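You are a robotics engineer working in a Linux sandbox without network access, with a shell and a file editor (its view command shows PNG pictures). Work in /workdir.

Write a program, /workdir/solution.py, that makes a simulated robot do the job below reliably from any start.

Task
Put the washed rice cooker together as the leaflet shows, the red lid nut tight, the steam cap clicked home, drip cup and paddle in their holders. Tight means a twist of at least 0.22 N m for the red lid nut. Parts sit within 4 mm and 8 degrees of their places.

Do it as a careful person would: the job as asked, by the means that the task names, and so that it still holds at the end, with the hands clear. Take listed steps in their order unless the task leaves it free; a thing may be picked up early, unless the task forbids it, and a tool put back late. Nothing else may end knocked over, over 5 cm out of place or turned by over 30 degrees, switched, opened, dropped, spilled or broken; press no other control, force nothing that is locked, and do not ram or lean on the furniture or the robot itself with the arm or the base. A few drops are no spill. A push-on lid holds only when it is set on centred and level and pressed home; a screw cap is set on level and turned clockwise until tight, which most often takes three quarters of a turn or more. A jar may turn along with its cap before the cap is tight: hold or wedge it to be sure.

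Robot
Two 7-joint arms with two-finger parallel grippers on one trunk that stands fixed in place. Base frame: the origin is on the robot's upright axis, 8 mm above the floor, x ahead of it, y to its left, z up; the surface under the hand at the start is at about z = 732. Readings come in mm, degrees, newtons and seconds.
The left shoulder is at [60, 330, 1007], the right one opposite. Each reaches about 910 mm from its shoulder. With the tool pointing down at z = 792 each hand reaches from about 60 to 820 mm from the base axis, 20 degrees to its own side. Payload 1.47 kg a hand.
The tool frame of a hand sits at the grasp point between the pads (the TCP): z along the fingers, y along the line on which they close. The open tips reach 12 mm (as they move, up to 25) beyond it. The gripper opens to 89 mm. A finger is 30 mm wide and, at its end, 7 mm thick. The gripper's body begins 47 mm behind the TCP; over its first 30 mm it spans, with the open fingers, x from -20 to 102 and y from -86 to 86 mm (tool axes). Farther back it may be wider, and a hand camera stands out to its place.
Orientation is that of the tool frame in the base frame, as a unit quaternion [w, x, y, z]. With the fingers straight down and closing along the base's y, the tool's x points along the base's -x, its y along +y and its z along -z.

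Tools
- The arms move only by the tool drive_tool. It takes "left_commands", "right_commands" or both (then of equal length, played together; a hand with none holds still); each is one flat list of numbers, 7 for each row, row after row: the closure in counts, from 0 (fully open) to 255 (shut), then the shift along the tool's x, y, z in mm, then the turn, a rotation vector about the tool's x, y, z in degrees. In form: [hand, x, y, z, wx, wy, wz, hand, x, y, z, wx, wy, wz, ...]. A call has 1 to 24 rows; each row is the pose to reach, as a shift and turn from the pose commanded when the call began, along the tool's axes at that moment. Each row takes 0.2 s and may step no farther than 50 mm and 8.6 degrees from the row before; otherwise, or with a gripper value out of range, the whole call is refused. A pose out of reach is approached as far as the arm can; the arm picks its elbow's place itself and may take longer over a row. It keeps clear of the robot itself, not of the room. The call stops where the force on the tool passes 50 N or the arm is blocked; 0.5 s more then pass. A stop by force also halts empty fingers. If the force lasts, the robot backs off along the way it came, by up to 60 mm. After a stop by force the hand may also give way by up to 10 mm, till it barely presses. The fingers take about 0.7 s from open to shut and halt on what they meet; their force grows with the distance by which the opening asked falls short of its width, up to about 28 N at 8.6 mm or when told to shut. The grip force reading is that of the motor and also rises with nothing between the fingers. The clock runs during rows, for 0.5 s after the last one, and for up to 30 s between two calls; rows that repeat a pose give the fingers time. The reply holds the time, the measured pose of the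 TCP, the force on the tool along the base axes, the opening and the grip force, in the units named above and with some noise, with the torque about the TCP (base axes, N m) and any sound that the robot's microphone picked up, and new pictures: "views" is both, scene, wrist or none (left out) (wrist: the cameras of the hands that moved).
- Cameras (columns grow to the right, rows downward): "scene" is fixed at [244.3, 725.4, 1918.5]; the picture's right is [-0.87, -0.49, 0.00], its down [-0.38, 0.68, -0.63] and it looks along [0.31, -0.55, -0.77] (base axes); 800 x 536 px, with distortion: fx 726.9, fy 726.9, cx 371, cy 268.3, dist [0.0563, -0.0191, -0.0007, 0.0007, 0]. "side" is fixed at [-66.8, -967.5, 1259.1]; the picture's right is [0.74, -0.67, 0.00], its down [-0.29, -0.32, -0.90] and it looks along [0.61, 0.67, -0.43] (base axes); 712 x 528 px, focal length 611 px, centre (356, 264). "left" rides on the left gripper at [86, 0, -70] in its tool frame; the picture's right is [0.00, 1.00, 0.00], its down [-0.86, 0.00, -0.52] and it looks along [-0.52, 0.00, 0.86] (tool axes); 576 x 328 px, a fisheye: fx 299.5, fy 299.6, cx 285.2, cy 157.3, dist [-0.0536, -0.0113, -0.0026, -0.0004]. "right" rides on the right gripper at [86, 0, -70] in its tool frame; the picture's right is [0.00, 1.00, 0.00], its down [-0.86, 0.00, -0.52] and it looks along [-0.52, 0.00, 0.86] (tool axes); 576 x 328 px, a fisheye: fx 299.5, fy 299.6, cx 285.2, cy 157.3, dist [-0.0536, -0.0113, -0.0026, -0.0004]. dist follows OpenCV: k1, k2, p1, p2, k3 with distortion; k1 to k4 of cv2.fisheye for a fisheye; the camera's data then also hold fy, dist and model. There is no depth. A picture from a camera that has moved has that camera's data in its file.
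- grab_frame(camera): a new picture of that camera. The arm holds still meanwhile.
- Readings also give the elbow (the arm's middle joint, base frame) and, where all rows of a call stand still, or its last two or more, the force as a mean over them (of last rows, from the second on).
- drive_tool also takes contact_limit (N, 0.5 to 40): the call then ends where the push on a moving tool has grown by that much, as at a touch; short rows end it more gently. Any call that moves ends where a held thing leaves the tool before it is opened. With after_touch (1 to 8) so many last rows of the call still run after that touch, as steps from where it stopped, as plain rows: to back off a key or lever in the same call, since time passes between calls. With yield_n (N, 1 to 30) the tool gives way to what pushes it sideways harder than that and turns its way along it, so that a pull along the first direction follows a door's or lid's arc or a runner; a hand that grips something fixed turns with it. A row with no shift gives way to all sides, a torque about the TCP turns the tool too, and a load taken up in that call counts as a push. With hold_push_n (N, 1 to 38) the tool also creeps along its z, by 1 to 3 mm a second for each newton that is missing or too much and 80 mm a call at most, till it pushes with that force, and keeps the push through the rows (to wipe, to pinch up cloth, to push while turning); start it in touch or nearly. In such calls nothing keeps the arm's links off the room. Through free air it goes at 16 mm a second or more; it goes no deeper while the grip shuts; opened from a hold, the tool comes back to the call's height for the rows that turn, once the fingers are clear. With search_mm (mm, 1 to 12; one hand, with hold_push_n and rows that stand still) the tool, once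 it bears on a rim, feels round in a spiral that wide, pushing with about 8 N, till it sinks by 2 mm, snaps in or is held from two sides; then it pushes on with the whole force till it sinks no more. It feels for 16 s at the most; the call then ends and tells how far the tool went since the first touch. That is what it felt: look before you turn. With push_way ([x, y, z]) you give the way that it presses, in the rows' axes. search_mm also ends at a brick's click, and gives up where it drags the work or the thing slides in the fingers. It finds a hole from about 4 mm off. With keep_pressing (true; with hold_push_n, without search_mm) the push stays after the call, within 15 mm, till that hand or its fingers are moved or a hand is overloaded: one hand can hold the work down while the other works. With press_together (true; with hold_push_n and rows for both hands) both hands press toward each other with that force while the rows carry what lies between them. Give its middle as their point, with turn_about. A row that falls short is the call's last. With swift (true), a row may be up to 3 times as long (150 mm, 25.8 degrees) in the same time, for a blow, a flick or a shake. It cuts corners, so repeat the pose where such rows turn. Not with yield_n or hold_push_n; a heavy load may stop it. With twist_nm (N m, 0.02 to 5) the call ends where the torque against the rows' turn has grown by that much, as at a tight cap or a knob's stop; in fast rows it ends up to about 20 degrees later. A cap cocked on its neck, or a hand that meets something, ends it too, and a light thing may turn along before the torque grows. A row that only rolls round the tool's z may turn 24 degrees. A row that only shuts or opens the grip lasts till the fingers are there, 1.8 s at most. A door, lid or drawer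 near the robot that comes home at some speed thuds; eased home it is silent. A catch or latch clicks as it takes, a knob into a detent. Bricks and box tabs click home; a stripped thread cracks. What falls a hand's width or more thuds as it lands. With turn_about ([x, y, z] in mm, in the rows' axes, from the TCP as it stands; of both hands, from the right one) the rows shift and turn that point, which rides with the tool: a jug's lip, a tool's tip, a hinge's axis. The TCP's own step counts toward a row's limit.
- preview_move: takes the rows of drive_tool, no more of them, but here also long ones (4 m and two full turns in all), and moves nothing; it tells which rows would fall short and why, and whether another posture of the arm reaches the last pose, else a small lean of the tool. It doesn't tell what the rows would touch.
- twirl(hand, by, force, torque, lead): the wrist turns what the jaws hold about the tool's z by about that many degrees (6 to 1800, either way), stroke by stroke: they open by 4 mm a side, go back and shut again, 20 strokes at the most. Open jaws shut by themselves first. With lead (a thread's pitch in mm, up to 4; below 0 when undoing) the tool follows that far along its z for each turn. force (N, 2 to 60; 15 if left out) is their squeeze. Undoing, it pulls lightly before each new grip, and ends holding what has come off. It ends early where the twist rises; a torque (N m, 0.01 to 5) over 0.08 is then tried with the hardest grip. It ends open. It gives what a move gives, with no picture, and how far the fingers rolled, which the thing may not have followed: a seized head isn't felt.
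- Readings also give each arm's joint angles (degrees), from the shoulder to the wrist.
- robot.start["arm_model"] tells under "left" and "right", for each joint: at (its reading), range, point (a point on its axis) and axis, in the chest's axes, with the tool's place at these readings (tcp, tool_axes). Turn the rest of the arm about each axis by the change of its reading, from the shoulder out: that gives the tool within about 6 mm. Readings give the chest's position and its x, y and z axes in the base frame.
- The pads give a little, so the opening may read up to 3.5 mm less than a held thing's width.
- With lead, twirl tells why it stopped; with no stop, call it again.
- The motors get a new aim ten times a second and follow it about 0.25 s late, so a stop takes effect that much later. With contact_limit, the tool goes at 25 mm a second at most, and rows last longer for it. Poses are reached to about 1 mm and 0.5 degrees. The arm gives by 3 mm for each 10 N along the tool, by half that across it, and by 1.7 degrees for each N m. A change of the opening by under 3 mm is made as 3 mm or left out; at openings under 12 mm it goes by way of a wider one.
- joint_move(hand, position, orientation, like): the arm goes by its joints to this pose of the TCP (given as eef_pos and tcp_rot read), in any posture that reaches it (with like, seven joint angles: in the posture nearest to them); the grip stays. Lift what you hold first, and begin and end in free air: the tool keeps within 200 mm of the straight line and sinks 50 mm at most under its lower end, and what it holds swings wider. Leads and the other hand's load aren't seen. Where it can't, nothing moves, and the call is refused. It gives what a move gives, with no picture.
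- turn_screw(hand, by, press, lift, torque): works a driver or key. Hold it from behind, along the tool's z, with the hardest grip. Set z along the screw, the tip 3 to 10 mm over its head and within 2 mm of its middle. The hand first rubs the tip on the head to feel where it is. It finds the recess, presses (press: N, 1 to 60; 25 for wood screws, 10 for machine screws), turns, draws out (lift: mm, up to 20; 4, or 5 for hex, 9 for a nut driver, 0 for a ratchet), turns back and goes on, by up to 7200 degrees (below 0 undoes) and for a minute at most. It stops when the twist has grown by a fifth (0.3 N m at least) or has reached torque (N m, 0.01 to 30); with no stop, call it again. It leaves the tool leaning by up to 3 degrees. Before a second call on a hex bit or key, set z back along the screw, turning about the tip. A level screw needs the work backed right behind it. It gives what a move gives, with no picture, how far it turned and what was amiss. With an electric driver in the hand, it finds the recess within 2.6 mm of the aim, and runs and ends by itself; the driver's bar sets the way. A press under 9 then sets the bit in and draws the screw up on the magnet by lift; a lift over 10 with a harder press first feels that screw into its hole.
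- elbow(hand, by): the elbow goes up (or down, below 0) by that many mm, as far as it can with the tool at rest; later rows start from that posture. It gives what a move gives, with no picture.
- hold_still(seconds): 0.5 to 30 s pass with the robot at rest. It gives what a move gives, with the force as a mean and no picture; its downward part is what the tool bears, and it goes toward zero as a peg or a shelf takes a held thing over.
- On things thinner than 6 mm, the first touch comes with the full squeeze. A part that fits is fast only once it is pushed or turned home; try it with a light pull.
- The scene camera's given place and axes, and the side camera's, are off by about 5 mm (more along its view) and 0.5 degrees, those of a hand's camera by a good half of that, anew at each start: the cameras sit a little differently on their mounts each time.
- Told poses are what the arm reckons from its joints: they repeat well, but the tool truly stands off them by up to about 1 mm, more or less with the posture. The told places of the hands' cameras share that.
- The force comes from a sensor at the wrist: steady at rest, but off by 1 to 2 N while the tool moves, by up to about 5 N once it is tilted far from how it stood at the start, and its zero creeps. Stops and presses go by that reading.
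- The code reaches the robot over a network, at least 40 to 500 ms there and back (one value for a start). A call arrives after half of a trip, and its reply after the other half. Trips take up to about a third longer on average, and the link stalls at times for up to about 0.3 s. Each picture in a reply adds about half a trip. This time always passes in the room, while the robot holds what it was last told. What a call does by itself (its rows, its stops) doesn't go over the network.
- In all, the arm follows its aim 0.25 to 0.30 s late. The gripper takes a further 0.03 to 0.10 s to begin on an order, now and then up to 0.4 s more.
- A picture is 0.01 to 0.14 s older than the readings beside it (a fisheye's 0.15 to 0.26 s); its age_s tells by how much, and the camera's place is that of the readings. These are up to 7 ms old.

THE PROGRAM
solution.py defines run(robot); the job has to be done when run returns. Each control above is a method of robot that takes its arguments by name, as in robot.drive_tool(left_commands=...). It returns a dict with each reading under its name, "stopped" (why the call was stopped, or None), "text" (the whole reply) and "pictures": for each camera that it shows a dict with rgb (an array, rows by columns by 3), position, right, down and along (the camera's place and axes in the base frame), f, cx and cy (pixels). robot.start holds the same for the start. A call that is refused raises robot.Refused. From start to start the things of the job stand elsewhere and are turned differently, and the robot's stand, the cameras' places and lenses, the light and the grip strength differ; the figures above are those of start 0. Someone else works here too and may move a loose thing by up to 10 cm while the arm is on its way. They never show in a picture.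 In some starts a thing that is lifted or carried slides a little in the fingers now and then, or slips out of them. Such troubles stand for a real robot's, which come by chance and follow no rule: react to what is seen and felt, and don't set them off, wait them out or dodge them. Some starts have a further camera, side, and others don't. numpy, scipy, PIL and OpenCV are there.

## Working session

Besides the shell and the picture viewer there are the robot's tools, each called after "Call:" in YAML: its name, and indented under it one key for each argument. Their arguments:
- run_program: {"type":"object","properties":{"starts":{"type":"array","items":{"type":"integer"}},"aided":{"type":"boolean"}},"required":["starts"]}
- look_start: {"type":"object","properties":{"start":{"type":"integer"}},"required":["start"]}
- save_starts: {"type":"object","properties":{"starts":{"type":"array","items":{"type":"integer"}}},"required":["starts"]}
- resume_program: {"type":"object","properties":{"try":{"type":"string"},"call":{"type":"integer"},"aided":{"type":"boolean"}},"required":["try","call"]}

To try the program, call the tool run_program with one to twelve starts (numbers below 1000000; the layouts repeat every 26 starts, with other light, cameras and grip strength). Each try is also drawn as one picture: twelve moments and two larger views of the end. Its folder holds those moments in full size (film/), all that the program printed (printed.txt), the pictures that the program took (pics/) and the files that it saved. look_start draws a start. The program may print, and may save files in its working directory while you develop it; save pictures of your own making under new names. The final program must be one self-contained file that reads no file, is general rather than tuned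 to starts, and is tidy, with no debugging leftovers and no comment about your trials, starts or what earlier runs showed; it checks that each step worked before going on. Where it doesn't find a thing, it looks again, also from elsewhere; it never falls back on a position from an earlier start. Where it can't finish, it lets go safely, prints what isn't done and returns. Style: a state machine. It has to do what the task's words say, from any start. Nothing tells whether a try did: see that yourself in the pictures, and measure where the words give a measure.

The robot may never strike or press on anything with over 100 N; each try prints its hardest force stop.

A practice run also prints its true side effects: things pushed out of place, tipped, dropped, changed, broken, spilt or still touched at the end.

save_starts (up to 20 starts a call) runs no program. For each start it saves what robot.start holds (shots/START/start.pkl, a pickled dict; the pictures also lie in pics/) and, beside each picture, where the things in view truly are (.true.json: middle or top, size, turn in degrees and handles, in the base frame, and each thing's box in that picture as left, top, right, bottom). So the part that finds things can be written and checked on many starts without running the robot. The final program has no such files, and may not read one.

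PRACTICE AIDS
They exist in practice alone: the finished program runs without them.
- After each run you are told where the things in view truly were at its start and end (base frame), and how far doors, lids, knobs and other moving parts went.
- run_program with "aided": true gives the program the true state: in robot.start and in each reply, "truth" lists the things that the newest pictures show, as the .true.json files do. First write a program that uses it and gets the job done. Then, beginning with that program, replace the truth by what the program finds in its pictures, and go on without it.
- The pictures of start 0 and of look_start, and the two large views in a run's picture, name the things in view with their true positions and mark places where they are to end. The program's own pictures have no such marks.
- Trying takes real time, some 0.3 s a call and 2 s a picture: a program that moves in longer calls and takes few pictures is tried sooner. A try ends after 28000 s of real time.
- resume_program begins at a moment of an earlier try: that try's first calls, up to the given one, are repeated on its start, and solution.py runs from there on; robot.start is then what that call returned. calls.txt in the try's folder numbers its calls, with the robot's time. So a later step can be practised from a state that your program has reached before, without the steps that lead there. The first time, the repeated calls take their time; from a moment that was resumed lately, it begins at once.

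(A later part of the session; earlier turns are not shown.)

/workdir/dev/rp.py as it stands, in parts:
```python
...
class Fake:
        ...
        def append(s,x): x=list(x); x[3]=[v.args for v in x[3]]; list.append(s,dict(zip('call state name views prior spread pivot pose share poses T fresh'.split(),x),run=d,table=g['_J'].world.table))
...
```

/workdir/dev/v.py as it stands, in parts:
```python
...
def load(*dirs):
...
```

```bash
cd /workdir; ls start0/pics pics | head -30; python - <<E
import json,glob
for f in sorted(glob.glob('shots/0/pics/*.true.json'))[:4]:
    d=json.load(open(f)); print(f)
    if 'scene' in f: print(json.dumps(d)[:6000])
E
sed -n 285,410p solution.py
```

```text
pics:

start0/pics:
000_left.json
000_left.png
000_right.json
000_right.png
000_scene.json
000_scene.png
000_side.json
000_side.png
shots/0/pics/000_left.true.json
shots/0/pics/000_right.true.json
shots/0/pics/000_scene.true.json
{"time_s": 0.0, "things": [{"name": "rice cooker body", "centre": [669.0, -189.0, 806.0], "size": [281.0, 231.0, 149.0], "yaw": -95.0, "tilt": 0, "foot_top_z": [732.0, 881.0], "box": [346, 177, 437, 290]}, {"name": "inner pot", "centre": [888.0, 73.0, 788.0], "size": [212.0, 176.0, 112.0], "yaw": -84.0, "tilt": 0, "foot_top_z": [732.0, 844.0], "box": [193, 227, 285, 331]}, {"name": "steaming insert", "centre": [662.0, 62.0, 763.0], "size": [138.0, 136.0, 62.0], "yaw": -95.0, "tilt": 0, "foot_top_z": [732.0, 794.0], "box": [308, 310, 380, 370]}, {"name": "grey sealing gasket", "centre": [573.0, -442.0, 739.0], "size": [176.0, 176.0, 14.0], "yaw": -100.0, "tilt": 0, "foot_top_z": [732.0, 746.0], "box": [454, 167, 529, 221]}, {"name": "steel pressure plate", "centre": [815.0, -469.0, 758.0], "size": [174.0, 193.0, 53.0], "yaw": -97.0, "tilt": 0, "foot_top_z":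 [732.0, 785.0], "box": [367, 131, 441, 180]}, {"name": "cream lid shell", "centre": [527.0, -662.0, 752.0], "size": [176.0, 176.0, 40.0], "yaw": -103.0, "tilt": 0, "foot_top_z": [732.0, 772.0], "box": [506, 118, 581, 174]}, {"name": "pressure weight", "centre": [565.0, 103.0, 745.0], "size": [26.0, 26.0, 26.0], "yaw": -94.0, "tilt": 0, "foot_top_z": [732.0, 758.0], "box": [371, 368, 385, 387]}, {"name": "red float pin", "centre": [531.0, 323.0, 752.0], "size": [14.0, 14.0, 30.0], "yaw": -87.0, "tilt": 0, "foot_top_z": [737.0, 767.0], "box": [328, 477, 338, 488]}, {"name": "drip cup", "centre": [722.0, -618.0, 756.0], "size": [22.0, 50.0, 48.0], "yaw": -125.0, "tilt": 0, "foot_top_z": [732.0, 780.0], "box": [454, 111, 473, 139]}, {"name": "rice paddle", "centre": [606.0, 301.0, 819.0], "size": [56.0, 10.0, 165.0], "yaw": -87.0, "tilt": 1, "foot_top_z": [737.0, 902.0], "box": [291, 406, 311, 467]}, {"name": "red lid nut", "centre": [713.0, 179.0, 744.0], "size": [41.0, 41.0, 24.0], "yaw": -81.0, "tilt": 0, "foot_top_z": [732.0, 756.0], "box": [276, 363, 300, 387]}, {"name": "black steam cap", "centre": [538.0, 278.0, 755.0], "size": [38.0, 37.0, 26.0], "yaw": -87.0, "tilt": 0, "foot_top_z": [742.0, 767.0], "box": [332, 447, 354, 471]}, {"name": "draining block", "centre": [572.0, 299.0, 753.0], "size": [100.0, 130.0, 42.0], "yaw": -87.0, "tilt": 0, "foot_top_z": [732.0, 774.0], "box": [271, 423, 367, 509]}]}
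shots/0/pics/000_side.true.json


POSTS = pair(Box((93.9, 106.7), (8.8, 18), (124, 149.2), 1.5))
HOLDERS = [Box((-29, 29), (113, 143), (46.7, 75), .5), Box((-33.2, 33.2), (-137.8, -122.2), (27.7, 70.5), .5)]
EARS = pair(Box((-20, 20), (93, 105.9), (92.8, 112), 2.5))
HANDLE = Box((-58, -44.2), (-25.9, 25.9), (24, 39.8), 2.5)
POT_SLANT = frame((0, -76, 0), (12, 0, 0)) @ frame((0, 79, 0))  # held level by one ear, it prises the fingers open
NUT_SIDE, NUT_OVER = tipped(90, 12, 19.5), tipped(180, 12, 11.5)
CAP_SIDE, CAP_OVER = tipped(90, 19, 19), tipped(180, 19, 7)
PIN_SIDE, PIN_OVER = tipped(83, 24.5, 7.5), tipped(180, 24.5, 4.5)
WEIGHT_SIDE, WEIGHT_OVER = tipped(90, 13, 13), tipped(180, 13, 12.5)
PADDLE_FLAT = tipped(88.2, 32, 3.8)
CUP_SIDE, CUP_END, CUP_OVER = tipped(90, 24, 10.5, 90), tipped(90, 24, 24.5), tipped(180, 24, 24, 90)
CUP_TURNS = [tipped(angle, 24, 24) for angle in (0, 90, 180, 270)]

KIT = {
    'body': Part(
        'cooker body',
        [Tube(108, 0, 118, 81), Tube(101, 0, 123, 85), Tube(90, 0, 33), Box((-125, -90), (-56, 56), (0, 100)),
         Box((-20, 20), (-125, 115), (40, 66)), *POSTS, *HOLDERS],
        [Ring(101.8, 125.4), Ring(80.95, 121.2), *POSTS, *HOLDERS],
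        124, [Blob(92, 150, WARMER)]),
    'block': Part(
        'draining block',
        [Box((-65, 65), (-50, 50), (0, 22)), Box((27, 43), (-35, 35), (0, 42))],
        [rectangle(65, 50, 22)],
        22, [], TWOFOLD),
    'pot': Part(
        'inner pot',
        [Tube(79, 0, 94, 75.5), Tube(88, 90, 94, 75.5), Tube(79, 0, 3), *EARS],
        [Ring(87.9, 94.3), Ring(75.4, 94.3), *EARS],
        94, [Blob(72, 105, DARKER)], TWOFOLD,
        [Hold((0, 100, 94.3), 12, TWOFOLD, range(0, 91, 10), touch=0)],
        'body', frame((0, 0, 35)), 92, sag=35, slant=POT_SLANT),
    'insert': Part(
        'steaming insert',
        [Tube(68.5, 0, 16), Tube(5, 16, 44), Tube(8, 44, 61.5)],
        [Ring(68.7, 16.5), Tube(7.9, 44, 60.5), Ring(8.05, 60.5)],
        16, [Blob(58, 82, WARMER), Blob(28, 82, WARMER)], ROUND,
        [Hold((0, 0, 38), 16, (0,), (0, 8, 15, 22))],
        'pot', frame((0, 0, 4)), 92),
    'gasket': Part(
        'sealing gasket',
        [Tube(87.3, 8, 14, 70), Tube(74, 0, 14, 70)],
        [Ring(87.7, 13.4, below=((87.5, 8),)), Ring(69.9, 12.3)],
        14, [Blob(78, 102, WARMER), Blob(78, 52, WARMER)], ROUND,
        [Hold((0, 78.3, 6.7), 19, TWOFOLD, (0, 15, 30))],
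        'pot', frame((0, 0, 88)), 8),
    'plate': Part(
        'pressure plate',
        [Tube(86.5, 6, 10), Tube(68, 0, 10), Tube(7, 10, 47), Tube(4.7, 10, 53, at=(52, 0)),
         Box((85, 105.5), (-7.6, 7.6), (6, 10))],
        [Ring(87, 9.2), Line([(87, -7.6, 10), (105.5, -7.6, 10), (105.5, 7.6, 10), (87, 7.6, 10)]),
         Tube(4.7, 12, 53, at=(52, 0)), Ring(4.8, 52.2, (52, 0)), Tube(7, 12, 30)],
        10, [Blob(75, 100, WARMER), Blob(35, 100, WARMER)], (0,),
        [Hold((0, 0, 13), 14, ROUND, (0, 15, 30, 45, 55, 65))],
        'gasket', frame((0, 0, 7.6)), 14, points_at=(100, 0, 0)),
    'lid': Part(
        'lid shell',
        [Tube(88, 0, 19), Tube(85, 0, 23), HANDLE],
        [Ring(86.2, 22, below=((88, 18.5), (88, 0))), Ring(7.8, 24), Ring(5.5, 24, (52, 0)), Ring(5.4, 24, (12, 52)),
         Ring(9.4, 24, (12, 52)), Ring(8.5, 24, (12, -52)), HANDLE],
        23, [Blob(74, 108, WARMER), Blob(74, 108, LIGHTER), Blob(28, 108, LIGHTER)], (0,),
        [Hold((-51, 0, 26), 14, (90, 270), (0, 15, -15, 30)),
         Hold((-51, 0, 26), 14, (90, 270), (0, 15, -15), play=8, cost=1)],
        'plate', frame((0, 0, 9.4)), 44),
    'nut': Part(
        'red lid nut',
        [Tube(19.8, 6, 23), Tube(13.7, 0, 6)],
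        [Ring(19.05, 23.3)],
        12, [Blob(9, 42, REDDER)], ROUND,
        [Hold((0, 0, 5), 41, (0,), (0, 12, 25, 40)),
         Hold((4, 0, 7), 41, (180,), (58, 65), cost=2, rest=NUT_SIDE), *righting(41, NUT_SIDE, NUT_OVER)],
        'lid', frame((0, 0, 24)), 14,
        rests=[frame(), NUT_SIDE, NUT_OVER], underside=[Ring(20, 6), Ring(13.7, 0), Tube(20, 6, 22)]),
    'cap': Part(
        'steam cap',
        [Tube(19, 12, 22), Tube(12.5, 12, 27), Tube(8, 0, 12)],
        [Ring(19.1, 22.5), Ring(9.7, 26.3), Ring(8.2, 26.3), Ring(5.2, 26.3), Ring(3.7, 26.3)],
        19, [Blob(13, 32, DARKER)], ROUND,
        [Hold((0, 0, 15), 38, (0,), (0, 15, 30, 45, 55)),
         Hold((9, 0, 7), 38, (0,), (0,), cost=4, rest=CAP_SIDE),
         Hold((11, 0, 4), 38, (0,), (-15,), cost=3, rest=CAP_SIDE), *righting(38, CAP_SIDE, CAP_OVER)],
        'lid', frame((12, -52, 12)), 12, on_block=frame((-35, -20, 10)),
        rests=[frame(), tipped(47.5, 19, 18.7), CAP_SIDE, CAP_OVER],
        underside=[Ring(19.2, 12), Tube(19.2, 12, 22), Ring(8.1, 0), Tube(8.1, 0, 12)]),
    'pin': Part(
        'float pin',
        [Tube(7, 20, 29), Tube(4.5, 0, 20)],
        [Ring(7.1, 28.7, below=((7.1, 20),)), Tube(4.6, 0, 17), Ring(4.5, 0)],
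        24.5, [Blob(3, 18, REDDER)], ROUND,
        [Hold((0, 0, 21), 14, (0,), (0, 15, 30, 45, 55)), Hold((11.5, 0, 2), 14, (0,), (0,), cost=4, rest=PIN_SIDE),
         *shifting((-5, 0, 2), 14, PIN_SIDE),
         Hold((-14, 0, 1.5), 9, (0,), (50, 55, 62), cost=2, seats=False, rest=PIN_OVER)],
        'lid', frame((12, 52, 4)), 20, on_block=frame((-40, 25, 5)),
        rests=[frame(), PIN_SIDE, PIN_OVER], underside=[Ring(7, 20), Tube(7.1, 20, 29)]),
    'weight': Part(
        'pressure weight',
        [Tube(13, 0, 17), Tube(13, 17, 23.5), Tube(7, 17, 25.5)],
        [Ring(13.1, 23.9, below=((12.85, .2),)), Tube(12.8, 0, 23), Ring(13, 16.5)],
        13, [Blob(6, 32, DARKER, 1), Blob(6, 32, WARMER)], ROUND,
        [Hold((0, 0, 6), 26, (0,), (0, 15, 30, 45)),
         Hold((3, 0, 2), 26, (180,), (58, 65), cost=2, rest=WEIGHT_SIDE), *righting(26, WEIGHT_SIDE, WEIGHT_OVER)],
        'lid', frame((52, 0, 28)), 16, rests=[frame(), WEIGHT_SIDE, WEIGHT_OVER], underside=[Ring(12.85, .2)]),
    'paddle': Part(
        'rice paddle',
        [Box((-2.6, 2.6), (-27.5, 27.5), (0, 55)), Box((-2.6, 2.6), (-18, 18), (55, 68)),
         Box((-4.5, 4.5), (-8.8, 8.8), (68, 164.5))],
        [Box((-4.6, 4.6), (-10.6, 10.6), (80, 160), .8, draft=(0, .022), ways=(2,)),
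         Box((-4.6, 4.6), (-7, 7), (76, 164.6), .8, ways=(1,)), Line([(0, -20, -.4), (0, 20, -.4)]),
         Box((-3.2, 3.2), (-27.7, 27.7), (8, 54.6), 1, ways=(2,)),
         *(Line([(x, side * 27.8, 54.6), (x, side * 9.5, 81)]) for side in (-1, 1) for x in (-2.7, 2.7))],
        32, [Blob(17, 48, WARMER), Blob(17, 48, LIGHTER)], TWOFOLD,
        [Hold((0, 0, 130), 20, (0,), (0, -20, -40)), Hold((0, 0, 130), 20, (0,), (20, 40), seats=False),
         Hold((93, 0, 1.5), 20, (180,), (25, 35, 45, 55), touch=1.5, rest=PADDLE_FLAT),
         *shifting((100, 0, 1.5), 20, PADDLE_FLAT), *shifting((0, 0, 1), 56, PADDLE_FLAT)],
        'body', frame((0, -130, 30), (0, 0, 90)), 41, sag=60, on_block=frame((35, 0, 5), (0, -1.1, 0)),
        rests=[PADDLE_FLAT]),
    'cup': Part(
        'drip cup',
        [Box((-22, 22), (-8, 8), (0, 1.5)), *pair(Box((-22, 22), (9.5, 10.7), (12, 47.5))),
         *(Box(x, (-8, 8), (12, 47.5)) for x in ((-24.7, -23.5), (23.5, 24.7)))],
        [rectangle(24.8, 10.8, 47.4), rectangle(23.2, 9.2, 47.4), rectangle(23.3, 9.3, .5),
         Box((-24.8, 24.8), (-10.8, 10.8), (0, 48), 3.3, draft=.023, ways=(2,))],
        24, [Blob(7, 48, PALER)], TWOFOLD,
        [Hold((0, 5, 37), 50, (90,), (0, 10, 15, 20)), Hold((0, -3, 37), 50, (90,), (0, 15)),
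```

```bash
cd /workdir; sed -n 1405,1760p solution.py
```

```text
                                    ends[1] - 4 + slope * norm((poses - poses[-1])[:, :2, 3]))
                if (room(poses, postures) > np.minimum(needed, margin)).all():
                    return legs
        raise Trouble('no clear way for the %s arm' % arm.side)


# ---------------------------------------------------------------- the job

ATTEMPTS = 8
FAR, NEAR = 360, 230
PLAIN = .62
TIGHT = .31
PITCH = 1.25
STROKE = 240
NUT_OPENING = 55
OFF_CENTRE, PADDLE_OFF_CENTRE = 2.4, 3.2
PADDLE_PLAY, PADDLE_LEAN, PADDLE_PRESS = 2, .9, .7
OVERVIEW = {'left': [(140, 45), (140, 20), (400, 20), (400, 45)],
            'right': [(-180, 45), (-180, 20), (-480, 20), (-480, 45)]}
TABLE_TOUR = [(x, y) for y in (-660, -420, -180, 60, 300, 540) for x in (500, 800)]
PECKS = sorted(grid((3.9, 1.3), (3.9, 1.3), 0, 0, 0, 0), key=lambda peck: math.hypot(*peck))
TWISTS = [(0, 0, 0, 0, 0, angle) for angle in (.8, -.8, 1.6, -1.6)]
PROUD = {'nut': 4.5, 'cap': 1.5}
PRESS_TIPS = {lean: vec(-15 * (lean > 0), 0, tip_reach(0)) for lean in (0, 20, 35, 50)}
PROBE_TIPS = {lean: vec(-10, OPEN / 2 + 3.5, tip_reach(OPEN) - 5) for lean in (32, 45, 60)}
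RECENTRE = {'gasket': 'insert', 'weight': 'lid', 'paddle': 'paddle', 'cup': 'lid'}


class Job:
    """The state machine. Each state is a method that returns the next state."""

    def __init__(self, robot):
        self.robot = robot
        self.arms = {side: Arm(robot, side) for side in ('left', 'right')}
        self.arm = self.arms['left']
        self.world = World()
        self.planner = Planner(self.world, {side: arm.chain for side, arm in self.arms.items()})
        self.mounts = {}
        self.todo, self.done, self.on_block = list(ORDER), [], set(ON_BLOCK)
        self.failures, self.failed_moves, self.doubt_cup = 0, [], False
        self.move = self.held = self.goal = self.rounds = None

    def run(self):
        state = self.survey
        while state:
            try:
                state = state()
            except (Trouble, self.robot.Refused) as trouble:
                print('Trouble:', trouble)
                self.failures += 1
                state = self.recover if self.failures < ATTEMPTS + 3 else None
        if self.todo:
            print('Not done:', ', '.join(KIT[name].label for name in self.todo))

    @property
    def name(self):
        return self.todo[0]

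    @property
    def part(self):
        return KIT[self.name]

    # ------------------------------------------------------------ states: finding things

    def survey(self):
        """Looks over the whole table with both hands."""
        views = []
        for side, arm in self.arms.items():
            pictures = []
            for y, lean in OVERVIEW[side]:
                self.travel(arm, shifted(tool(0, lean), (500 + 4 * lean, y, 1080)))
                pictures.append((arm.picture(), arm.pose))
            self.mounts[side], _ = camera_mount(pictures)
            views += [View(picture, hand, arm.width, self.mounts[side]) for picture, hand in pictures]
        self.world.take_stock(views)
        return self.look_again

    def look_again(self):
        """Takes closer looks for as long as something is missing."""
        for first in range(0, len(TABLE_TOUR), 2):
            if self.world.poses.keys() < KIT.keys():
                self.world.take_stock([view for place in TABLE_TOUR[first:first + 2]
                                       for view in self.looks_at(vec(*place, self.world.table), 2)])
        missing = [KIT[name].label for name in KIT if name not in self.world.poses]
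        if missing:
            print('Not found:', ', '.join(missing))
            return self.finish
        self.planner.mark_table()
        return self.plan

    def search(self):
        """Looks for a part that is not where it was: first round its last place, then all over the table."""
        world, name, part = self.world, self.name, self.part
        last = vec(*world.poses[name][:2, 3], world.table)
        world.let_fall(name)
        tour = sorted((vec(*place, world.table) for place in TABLE_TOUR), key=lambda place: norm(place - last))
        for place in [last] + tour:
            views = list(self.looks_at(place, 3))
            world.follow('body', self.done, views)
            world.follow('block', self.on_block, views)
            if self.stands_at(shifted(world.seat_of(name), PROUD.get(name, 0) * UP), place, views):
                return self.inspect if name in self.done else self.secure
            if name in ON_BLOCK and self.stands_at(world.poses['block'] @ part.on_block, place, views):
                self.on_block.add(name)
                return self.plan
            pose, merit = world.find_fallen(name, views, place, 230)
            if merit > SURE - .1 and part.rests:
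                centre = part.centre(pose)
                pose, merit = world.find_fallen(name, list(self.looks_at(centre, 3, NEAR)), centre, 35)
            if merit > SURE:
                world.poses[name], self.doubt_cup = pose, name == 'cup'
                return self.plan
        print('Not found:', self.part.label)
        return self.finish

    # ------------------------------------------------------------ states: moving a part

    def plan(self):
        if not self.todo:
            return self.finish
        self.move = self.planner.next_move(self.name, self.world.seat_of(self.name), self.failed_moves)
        self.use(self.move.side)
        return self.approach

    def approach(self):
        """Hovers over the part and sees exactly where it is."""
        arm, pick = self.arm, self.move.pick
        hand = pick.pose @ self.move.grip.pose
        hovers = [shifted(hand, 45 * way_off(hand) - back * hand[:3, 2]) for back in (25, 0)]
        arm.fingers(OPEN)
        self.travel(arm, hovers[np.isinf(arm.chain.solve(hovers, pick.joints)[1]).argmin()], pick.joints)
        spread = IN_PLACE if self.name in (*self.on_block, *self.done) else ON_TABLE
        view = self.look()
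        pose, share = self.world.track(self.name, [view], pick.pose, spread, self.part.level(pick.pose))
        if self.world.certainty(self.name, [view], pose, share) < .42:
            raise Trouble('the %s is not where it was' % self.part.label)
        self.world.poses[self.name] = pose
        return self.probe_cup if self.doubt_cup and self.move.kind == 'seat' and tilt_of(pose) < 10 else self.grasp

    def probe_cup(self):
        """The cup looks much the same on any narrow side, so after a fall a finger's corner feels for its mouth."""
        hand = self.point_at(47.5, OPEN, PROBE_TIPS, 13)
        self.arm.sink(hand, 3, 1.5)
        self.doubt_cup = (self.arm.pose - hand)[2, 3] > 3.5
        self.arm.glide(shifted(hand, 35 * UP), 10)
        return self.turn_cup if self.doubt_cup else self.plan

    def turn_cup(self):
        """Takes the cup's next narrow side for its mouth."""
        self.world.poses['cup'] = self.world.poses['cup'] @ CUP_TURNS[1]
        self.failures += 1
        return self.plan if self.failures < ATTEMPTS else self.finish

    def grasp(self):
        arm, grip, pose = self.arm, self.move.grip, self.world.poses[self.name]
        hand, hold = pose @ grip.pose, grip.hold
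        up, feel = way_off(hand), hold.touch is not None and tilt_of(pose @ inv(hold.rest)) < 5
        arm.fingers(grip.opening)
        arm.reach(shifted(hand, 32 * up), PAD)
        if arm.sink(shifted(hand, 3 * feel * up), 4, up=up):
            if (arm.pose - hand)[:3, 3] @ up > 3 + 3 * feel:
                raise Trouble('the fingers met something on their way to the %s' % self.part.label)
            arm.nudge(1.5 * up)
        elif not feel:
            arm.settle(hand, PAD)
        if feel:
            arm.sink(shifted(hand, -5 * UP), 3, 1)
            arm.nudge(hold.touch * UP)
        arm.fingers(0)
        if not (-4.5 < arm.width - hold.width < 3 if hold.seats else 5 < arm.width < grip.opening - 3):
            raise Trouble('the fingers did not close on the %s' % self.part.label)
        self.held = inv(arm.pose) @ pose
        for either in self.arms.values():
            either.heard = ''
        if self.name in self.done:
            return self.poise if self.name == 'paddle' else self.recentre
        return self.lift

    def lift(self):
        """Raises the part; on the table, it is first drawn clear of anything that overhangs it or pokes through it."""
        arm, part, pose = self.arm, self.part, self.world.poses[self.name]
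        up = way_off(arm.pose)
        slides = self.name == 'gasket' or tilt_of(pose @ inv(self.move.grip.hold.rest)) < 5
        if slides and self.name not in self.on_block and apply(pose, part.hull)[:, 2].min() < self.world.table + 6:
            aside = self.planner.way_up(self.name, pose @ part.slant, up)
            self.rock(shifted(pose @ part.slant, aside), 2)
        arm.nudge(50 * up, 4)
        self.check_hold()
        return self.carry

    def carry(self):
        part, move = self.part, self.move
        self.goal = move.put.pose
        self.rounds = [PECKS[:1], PECKS[:1] + TWISTS * bool(part.points_at) + PECKS[1:9], PECKS[:1] + PECKS[9:21]]
        self.travel(self.arm, self.hand_for(self.goal @ part.slant, move.hover), move.put.joints)
        self.check_hold()
        self.on_block.discard(self.name)
        return self.align if move.kind == 'seat' else self.set_down

    def set_down(self):
        """Rests the part on the table."""
        arm, slant = self.arm, self.part.slant
        if not arm.sink(self.hand_for(self.goal @ slant, 4), 3):
            arm.sink(self.hand_for(self.goal, -30), 3, 1.5)
        if tilt_of(slant):
            self.rock(arm.pose @ self.held @ inv(slant), 1, contact_limit=5)
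        self.check_hold()
        self.world.poses[self.name] = shifted(self.goal, (arm.pose @ self.held - self.goal)[:3, 3] * (1, 1, 0))
        self.let_go()
        if self.failures >= ATTEMPTS:
            return self.finish
        return self.plan if self.move.kind == 'relay' and self.move.grip.hold.cost < ASKEW else self.search

    def align(self):
        """Sees the part and its seat in one picture, and brings the part over the seat."""
        arm, part = self.arm, self.part
        for _ in range(4):
            view = self.look()
            self.check_hold()
            self.see_held(view)
            self.see_cooker([view], part.host)
            self.goal = self.world.nearest_seat(self.name) @ self.move.cant
            hover = self.hand_for(self.goal @ part.slant, np.clip(self.height(), part.entry + 14, part.entry + 30))
            if norm((hover - arm.pose)[:3, 3]) < 5 and norm(turn_of(inv(hover) @ arm.pose)) < 3:
                break
            arm.glide(hover, 5, 2)
            arm.check_way()
        return self.lower

    def lower(self):
        """Lowers the part into its seat. Where it stays on the rim, looks anew and feels round a few times."""
        arm, entry, slant, proud = self.arm, self.part.entry, self.part.slant, PROUD.get(self.name, 0)
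        above = entry + 4
        for peck in self.rounds.pop(0):
            goal = varied(self.goal, [peck])[0]
            arm.reach(self.hand_for(goal @ slant, above), self.held[:3, 3])
            landed = (tilt_of(slant) > 0 and not self.tip_in(goal)) or self.slide_in(goal)
            self.check_hold()
            if landed and self.height() < proud + self.tips_clear() + 3.5 + tilt_of(slant) / 2:
                return self.poise if self.name == 'paddle' else self.release
            if not landed:
                break
            if not tilt_of(slant):
                above = self.height() + 3
        self.rock(goal @ slant, max(entry + 14, above + 5))
        if not self.rounds:
            raise Trouble('the %s does not go into its seat' % self.part.label)
        return self.align

    def recentre(self):
        """Slides a part that has crept aside back to the middle of its seat."""
        self.goal = self.world.centred(self.name)
        self.arm.reach(self.hand_for(self.goal, 0), self.held[:3, 3])
        return self.release

    def poise(self):
        """The paddle does not stand by itself, so it is laid against a wall of its holder, all but upright."""
        seat, mouth = self.world.nearest_seat('paddle'), frame(self.part.entry * UP)
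        now = inv(seat) @ self.arm.pose @ self.held
        if self.name in self.done:
            side, wall = np.sign(now[0, 2]), (now @ mouth)[0, 3]
        else:
            side = np.sign((seat - self.world.poses['body'])[:3, 3] @ seat[:3, 0])
            wall = PADDLE_PLAY * side
        self.goal = varied(seat, [(wall, 0, now[2, 3], 0, side * PADDLE_LEAN, 0)], mouth)[0]
        pressed = varied(self.goal, [(0, 0, 0, 0, -side * PADDLE_PRESS, 0)], frame(apply(inv(self.held), PAD)))[0]
        self.arm.nudge(1.5 * UP)
        self.arm.reach(self.hand_for(pressed, 1), PAD)
        return self.release

    def release(self):
        self.world.poses[self.name] = shifted(self.goal @ inv(self.move.cant), PROUD.get(self.name, 0) * UP)
        self.let_go()
        return self.inspect if self.name in self.done else self.check

    def check(self):
        """Sees whether the part sits where it should."""
        views = itertools.chain([self.look()], self.looks_at(self.part.centre(self.goal), 2, NEAR))
        if not any(self.see_cooker([view], self.name) for view in views):
            raise Trouble('the %s is not in its seat' % self.part.label)
        return self.secure

    def secure(self):
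        return {'nut': self.take_nut, 'cap': self.press_cap}.get(self.name, self.advance)

    def advance(self):
        print('The %s is in place.' % self.part.label)
        self.done.append(self.todo.pop(0))
        self.failures, self.failed_moves = 0, []
        if self.done[-1] in RECENTRE:
            self.todo.insert(0, RECENTRE[self.done[-1]])
            return self.inspect
        return self.plan

    def inspect(self):
        """Sees whether a part with play has stayed near enough to the middle of its seat."""
        poses, name = self.world.poses, self.name
        if name == 'paddle':
            views, allowed = self.looks_at(apply(poses[name], 70 * UP), 3, 280), PADDLE_OFF_CENTRE
        else:
            views, allowed = self.looks_at(KIT['body'].centre(poses['body']), 1, 310), OFF_CENTRE
        if not self.see_cooker(list(views), name) and self.failures < 2:
            raise Trouble('the %s has left its seat' % self.part.label)
        off = apply(self.world.centred(name) - poses[name], self.part.hull[:, 2].max() / 2 * UP)
        if norm(off[:2]) > allowed and self.failures < 3:
            self.failures += 1
        else:
            self.todo.pop(0)
            self.failures = 0
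        return self.plan

    # ------------------------------------------------------------ states: nut and cap

    def take_nut(self):
        """Sets the nearer hand round the nut. It comes in leaning, which needs less reach than upright."""
        nut = self.world.poses['nut'][:3, 3]
        self.use(min(self.arms, key=lambda side: norm(nut - self.arms[side].chain.shoulder)))
        arm = self.arm
        arm.fingers(NUT_OPENING)
        self.travel(arm, self.at_nut(nut + 35 * UP, 12))
        arm.reach(self.at_nut(nut + 26 * UP, 8), PAD)
        if arm.sink(self.at_nut(nut, 8), 4):
            raise Trouble('the fingers met something on their way to the nut')
        arm.glide(self.at_nut(nut, 0))
        return self.run_down

    def run_down(self):
        """Turns the nut in long strokes until it meets resistance."""
        for _ in range(10):
            self.regrip_nut(STROKE / 2)
            if not self.arm.screw(STROKE, 10, PITCH, twist_nm=.15):
                return self.tighten
        raise Trouble('the nut does not take')

    def tighten(self):
        """Turns the nut in small steps until the wrist reads enough torque."""
        arm = self.arm
        idle = self.regrip_nut(0)
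        for _ in range(40):
            arm.screw(2, 10, PITCH)
            if arm.torque[2] - idle > TIGHT:
                return self.leave_nut
        return self.run_down

    def leave_nut(self):
        arm, poses = self.arm, self.world.poses
        arm.fingers(NUT_OPENING)
        nut = vec(*arm.aim[:2, 3], self.world.seat_of('nut')[2, 3])
        arm.screw(turn_of(inv(arm.aim) @ self.at_nut(nut, 0))[2], 23)
        arm.glide(self.at_nut(nut + 30 * UP, 10), 10)
        arm.glide(self.at_nut(nut + 60 * UP, 25))
        poses['nut'] = frame(nut)
        view = self.look()
        self.see_cooker([view], 'lid')
        self.see_cooker([view], 'nut')
        return self.advance
```

```bash
cd /workdir/dev; python - <<E
import cv2,glob,numpy as np
rows=[]
for s,ns in ((162,(585,597,602)),(164,(740,754,759)),(171,(742,755,760))):
    T=[]
    for n in ns:
        im=cv2.imread(glob.glob('/workdir/runs/063_start%d/pics/%03d_*.png'%(s,n))[0]); cv2.putText(im,'%d %d'%(s,n),(5,15),0,.5,(255,0,255)); T.append(im)
    rows.append(np.hstack(T))
cv2.imwrite('a.png',np.vstack(rows))
E
grep -n "def centred" -A14 ../solution.py; grep -n "def seat_of" -A14 ../solution.py; grep -n "def nearest_seat" -A10 ../solution.py; sed -n 1760,1978p ../solution.py
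```

```text
1145:    def centred(self, name):
1146-        """The middle of the play that a seated part has."""
1147-        pose = self.poses[name]
1148-        if KIT[name].host == 'body':
1149-            return self.nearest_seat(name)
1150-        return shifted(pose, (self.poses['body'] - pose)[:3, 3] * (1, 1, 0))
1151-
1152-
1153-# ---------------------------------------------------------------- planning
1154-
1155-DETOUR = 5
1156-GLANCES = [(0, 22), (45, 55), (-45, 55), (0, 38), (0, 55), (0, 5), (0, 68)]
1157-
1158-
1159-@dataclass
1128:    def seat_of(self, name):
1129-        """Where the part belongs. Parts with play in their host are drawn towards the body's axis."""
1130-        part, body = KIT[name], self.poses['body']
1131-        seat = self.poses[part.host] @ part.seat
1132-        if part.host in ('pot', 'gasket'):
1133-            seat[:2, 3] = (seat[:2, 3] + body[:2, 3]) / 2
1134-        if part.points_at:
1135-            return frame(seat[:3, 3], (0, 0, bearing(apply(body, part.points_at) - seat[:3, 3])))
1136-        return seat
1137-
1138-    def nearest_seat(self, name):
1139-        """Of the ways in which the part fits its seat, the one that takes the least turning."""
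1140-        part, pose, seat = KIT[name], self.poses[name], self.seat_of(name)
1141-        if part.turns == ROUND:
1142-            return frame(seat[:3, 3], (0, 0, bearing(pose[:3, 0])))
1138:    def nearest_seat(self, name):
1139-        """Of the ways in which the part fits its seat, the one that takes the least turning."""
1140-        part, pose, seat = KIT[name], self.poses[name], self.seat_of(name)
1141-        if part.turns == ROUND:
1142-            return frame(seat[:3, 3], (0, 0, bearing(pose[:3, 0])))
1143-        return min((seat @ spin(turn) for turn in part.turns), key=lambda turned: norm(turn_of(inv(pose) @ turned)))
1144-
1145-    def centred(self, name):
1146-        """The middle of the play that a seated part has."""
1147-        pose = self.poses[name]
1148-        if KIT[name].host == 'body':
        return self.advance

    def press_cap(self):
        """Presses the cap with the shut fingertips, ever harder, until it is heard to snap."""
        hand = self.point_at(26, 0, PRESS_TIPS, 6)
        arm, idle = self.arm, self.arm.force
        arm.sink(shifted(hand, -10 * UP), 4, 2)
        for _ in range(18):
            load = arm.force - idle
            if self.snapped() or load[2] > 42 or not arm.nudge(load * (.5, .5, 0) - 3.5 * UP):
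                break
        arm.glide(shifted(hand, 35 * UP), 10)
        if not self.snapped():
            raise Trouble('the steam cap did not click')
        self.world.poses['cap'] = self.world.seat_of('cap')
        return self.advance

    # ------------------------------------------------------------ states: trouble and end

    def recover(self):
        """Frees the hand after trouble, and goes on to look for the part."""
        arm = self.arm
        self.failed_moves += [self.move] * bool(self.move)
        if self.held is not None:
            self.world.poses[self.name] = arm.pose @ self.held
            if arm.width > 3:
                return self.put_aside
        self.held = None
        if arm.closure == 255:
            arm.fingers(max(self.move.grip.opening, arm.width + 10))
        arm.nudge(45 * UP, 10)
        if not self.todo or self.failures >= ATTEMPTS:
            return self.finish
        return self.survey if self.planner.area is None else self.search

    def put_aside(self):
        """Takes the part to a free spot; if that has failed already, sets it down on what is under it."""
        if self.move.kind == 'aside':
            pose = self.world.poses[self.name] @ inv(self.part.slant)
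            self.goal = shifted(pose, (self.world.table - apply(pose, self.part.hull)[:, 2].min()) * UP)
            return self.set_down
        self.move = self.planner.way_out(self.name, self.move)
        self.arm.nudge(10 * UP, 5)
        return self.carry

    def finish(self):
        for arm in self.arms.values():
            self.park(arm)

    # ------------------------------------------------------------ helpers

    def travel(self, arm, goal, seed=None):
        """Takes the arm to goal. A load is ferried gently, unless the wrist would pass through its straight posture."""
        joints, strain = arm.chain.solve([goal], seed)
        if not np.isfinite(strain[0]):
            raise Trouble('a pose is out of the %s arm\'s reach' % arm.side)
        load = (self.name, self.held) if self.held is not None and arm is self.arm else None
        gentle = bool(load) and min(arm.joints[5], joints[0, 5]) > STRAIGHT_WRIST
        for start, end in self.planner.route(arm, goal, joints[0], load, gentle):
            if not gentle:
                arm.swing(*end)
            elif unit((start[0] - end[0])[:3, 3])[2] > .7:
                arm.ferry(start, end, contact_limit=8)
            else:
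                arm.ferry(start, end)

    def park(self, arm):
        outward = np.sign(arm.chain.shoulder[1])
        goal = shifted(tool(20 * outward, 20), (400, 460 * outward, 1080))
        if norm((goal - arm.pose)[:3, 3]) > 10:
            self.travel(arm, goal)

    def use(self, side):
        """Makes this the working arm, with the other one out of its way."""
        for arm in self.arms.values():
            if arm.side != side:
                self.park(arm)
        self.arm = self.arms[side]

    def look(self):
        return View(self.arm.picture(), self.arm.pose, self.arm.width, self.mounts[self.arm.side])

    def looks_at(self, place, count, distance=FAR):
        """Yields up to count views of the place from above, each from elsewhere."""
        for side, pose, joints in self.planner.viewpoints(place, distance, self.todo[:1])[:count]:
            self.use(side)
            self.travel(self.arm, pose, joints)
            self.arm.fingers(OPEN)
            yield self.look()

    def sight(self, name, pose, views, least):
        """How surely the views show a thing about at pose; where that is more than least, notes its place."""
        world = self.world
        if not views:
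            return 0
        if name == 'paddle':
            pose, share = world.hunt(name, views, varied(pose, grid(0, 0, 0, 0, (8, 2), 0)), LEANING, frame(), 5)
        else:
            pose, share = world.track(name, views, pose, ON_TABLE if name == 'insert' else IN_PLACE)
        if name == 'pin' and not world.fills(name, views, pose):  # the red ring round its hole looks alike
            return 0
        if name == self.name and not self.part.rests and world.is_cocked(name, views, pose, share):
            return 0
        certainty = world.certainty(name, views, pose, share)
        if certainty > least:
            world.poses[name] = pose
        return certainty

    def stands_at(self, pose, place, views):
        """Whether the views of a place plainly show the part at a pose near it."""
        return norm((pose[:3, 3] - place)[:2]) < 200 and self.sight(self.name, pose, views, PLAIN) > PLAIN

    def see_cooker(self, views, name):
        """Places the cooker as the views see it, then one of its parts on it; tells whether that part was seen."""
        poses = self.world.poses
        before = poses['body']
        hidden = sum(map(len, self.world.shown('body', before, views))) < 23
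        body = 0 if hidden else self.sight('body', before, views, SURE)
        self.world.move(self.done, poses['body'] @ inv(before))
        part = body if name == 'body' else self.sight(name, poses[name], views, SURE)
        if not hidden and max(body, part) < .15:
            raise Trouble('the %s is not where it should be' % KIT[name].label)
        return part > SURE

    def see_held(self, view):
        """Sees how the part sits in the fingers; it may have slid down, drooped or swivelled."""
        world, prior = self.world, view.hand @ self.held
        pose, share = world.track(self.name, [view], prior, IN_HAND, inv(self.held) @ frame(PAD))
        pivot = inv(prior) @ frame(apply(view.hand, PAD), (0, 0, bearing(view.hand[:3, 1]) - 90))
        droop = abs(self.held[1, 3]) > 30 and (18, 6)
        for doubtful, middle, spans in ((.8, -9, (0, 0, (6, 4), droop, 0, 0)),
                                        (.5, 14, (not droop and (10, 10), 0, (28, 14), droop, (24, 12), 0))):
            if share < doubtful:
                guesses = varied(shifted(prior, middle * UP), grid(*spans), pivot)
                slid, better = world.hunt(self.name, [view], guesses, SLID, pivot, 14)
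                pose, share = (slid, better) if better > share + .2 else (pose, share)
        if share < .42:
            raise Trouble('the %s does not sit in the fingers as it should' % self.part.label)
        self.held, world.poses[self.name] = inv(view.hand) @ pose, pose

    def point_at(self, height, opening, tips, above):
        """Brings one of the tips to that much above a height on the part's axis; gives the hand's pose down there."""
        place = apply(self.world.poses[self.name], height * UP)
        side, hand, tip = self.planner.poke(self.name, place, self.arm.side, opening, tips)
        self.use(side)
        self.arm.fingers(opening)
        self.travel(self.arm, shifted(hand, 35 * UP))
        self.arm.reach(shifted(hand, above * UP), tip)
        return hand

    def snapped(self):
        return any('snap' in arm.heard for arm in self.arms.values())

    def hand_for(self, pose, above):
        return shifted(pose, above * UP) @ inv(self.held)

    def height(self):
        """How far the held part is above its goal."""
        return (self.arm.pose @ self.held - self.goal)[2, 3]

    def check_hold(self):
        if self.arm.width < 3:
            raise Trouble('the %s slipped out of the fingers' % self.part.label)

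    def let_go(self):
        self.arm.fingers(self.move.grip.opening)
        self.held = None
        self.arm.nudge(48 * UP, 10)

    def rock(self, pose, above, **options):
        """Eases the part to that much above pose, its low edge on a straight line; tells whether it got there."""
        hull = self.part.hull
        edge = apply(self.held, hull[apply(self.part.slant, hull)[:, 2].argmin()])
        return self.arm.glide(self.hand_for(pose, above), 5, 1.2, edge, **options)

    def tip_in(self, goal):
        """Dips the low edge of a slanted part into its seat and levels it on the way down; tells whether it got in."""
        arm, part = self.arm, self.part
        return not arm.sink(self.hand_for(goal @ part.slant, part.entry - 4), 3, 2) \
            and self.rock(goal, part.entry - 40, contact_limit=6)

    def slide_in(self, goal):
        """Feels the part straight down towards goal; tells whether it got as far as it can go."""
        arm, entry, proud = self.arm, self.part.entry, PROUD.get(self.name, 0)
        if self.tips_clear():
            arm.sink(self.hand_for(goal, self.tips_clear() + 1.5), 3, 1.5)
            return True
        landed = any(arm.sink(self.hand_for(goal, depth), 3, stride) for depth, stride in
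                     ((entry - 4, 2), (proud + 3, 4), (proud - 12, 1.2)) if depth < self.height())
        if proud + 2 < self.height() < entry - 2.5:
            arm.sink(self.hand_for(goal, proud - 1), 7, 1.5)
        return landed

    def tips_clear(self):
        """How high the gasket has to stay for the fingertips under its flange to keep off the pot's rim."""
        tips = apply(inv(self.held), [(x, 0, tip_reach(self.arm.width)) for x in (-15, 15)])
        return max(self.part.entry - tips[:, 2].min(), 2) if self.name == 'gasket' else 0

    def at_nut(self, foot, lean):
        """The hand's pose with its pads beside a nut that stands at foot."""
        hand = shifted(tool(bearing(foot - self.arm.chain.shoulder), lean), foot + 14 * UP)
        return hand @ frame(-PAD)

    def regrip_nut(self, back):
        """Opens, unwinds the wrist by whole flats to about back and shuts; gives the open hand's torque reading."""
        arm = self.arm
        arm.fingers(NUT_OPENING)
        arm.screw(-60 * round((arm.chain.roll_sense * arm.joints[6] + back) / 60), 23)
        place = (*self.world.poses['body'][:2, 3], self.world.seat_of('nut')[2, 3] + 30)
        arm.reach(shifted(tool(bearing(arm.pose[:3, 0]), 0), place), PAD)
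        idle = arm.torque[2]
        arm.fingers(0)
        if abs(arm.width - KIT['nut'].holds[0].width) > 5:
            raise Trouble('the fingers did not close on the nut')
        return idle


def run(robot):
    Job(robot).run()
```

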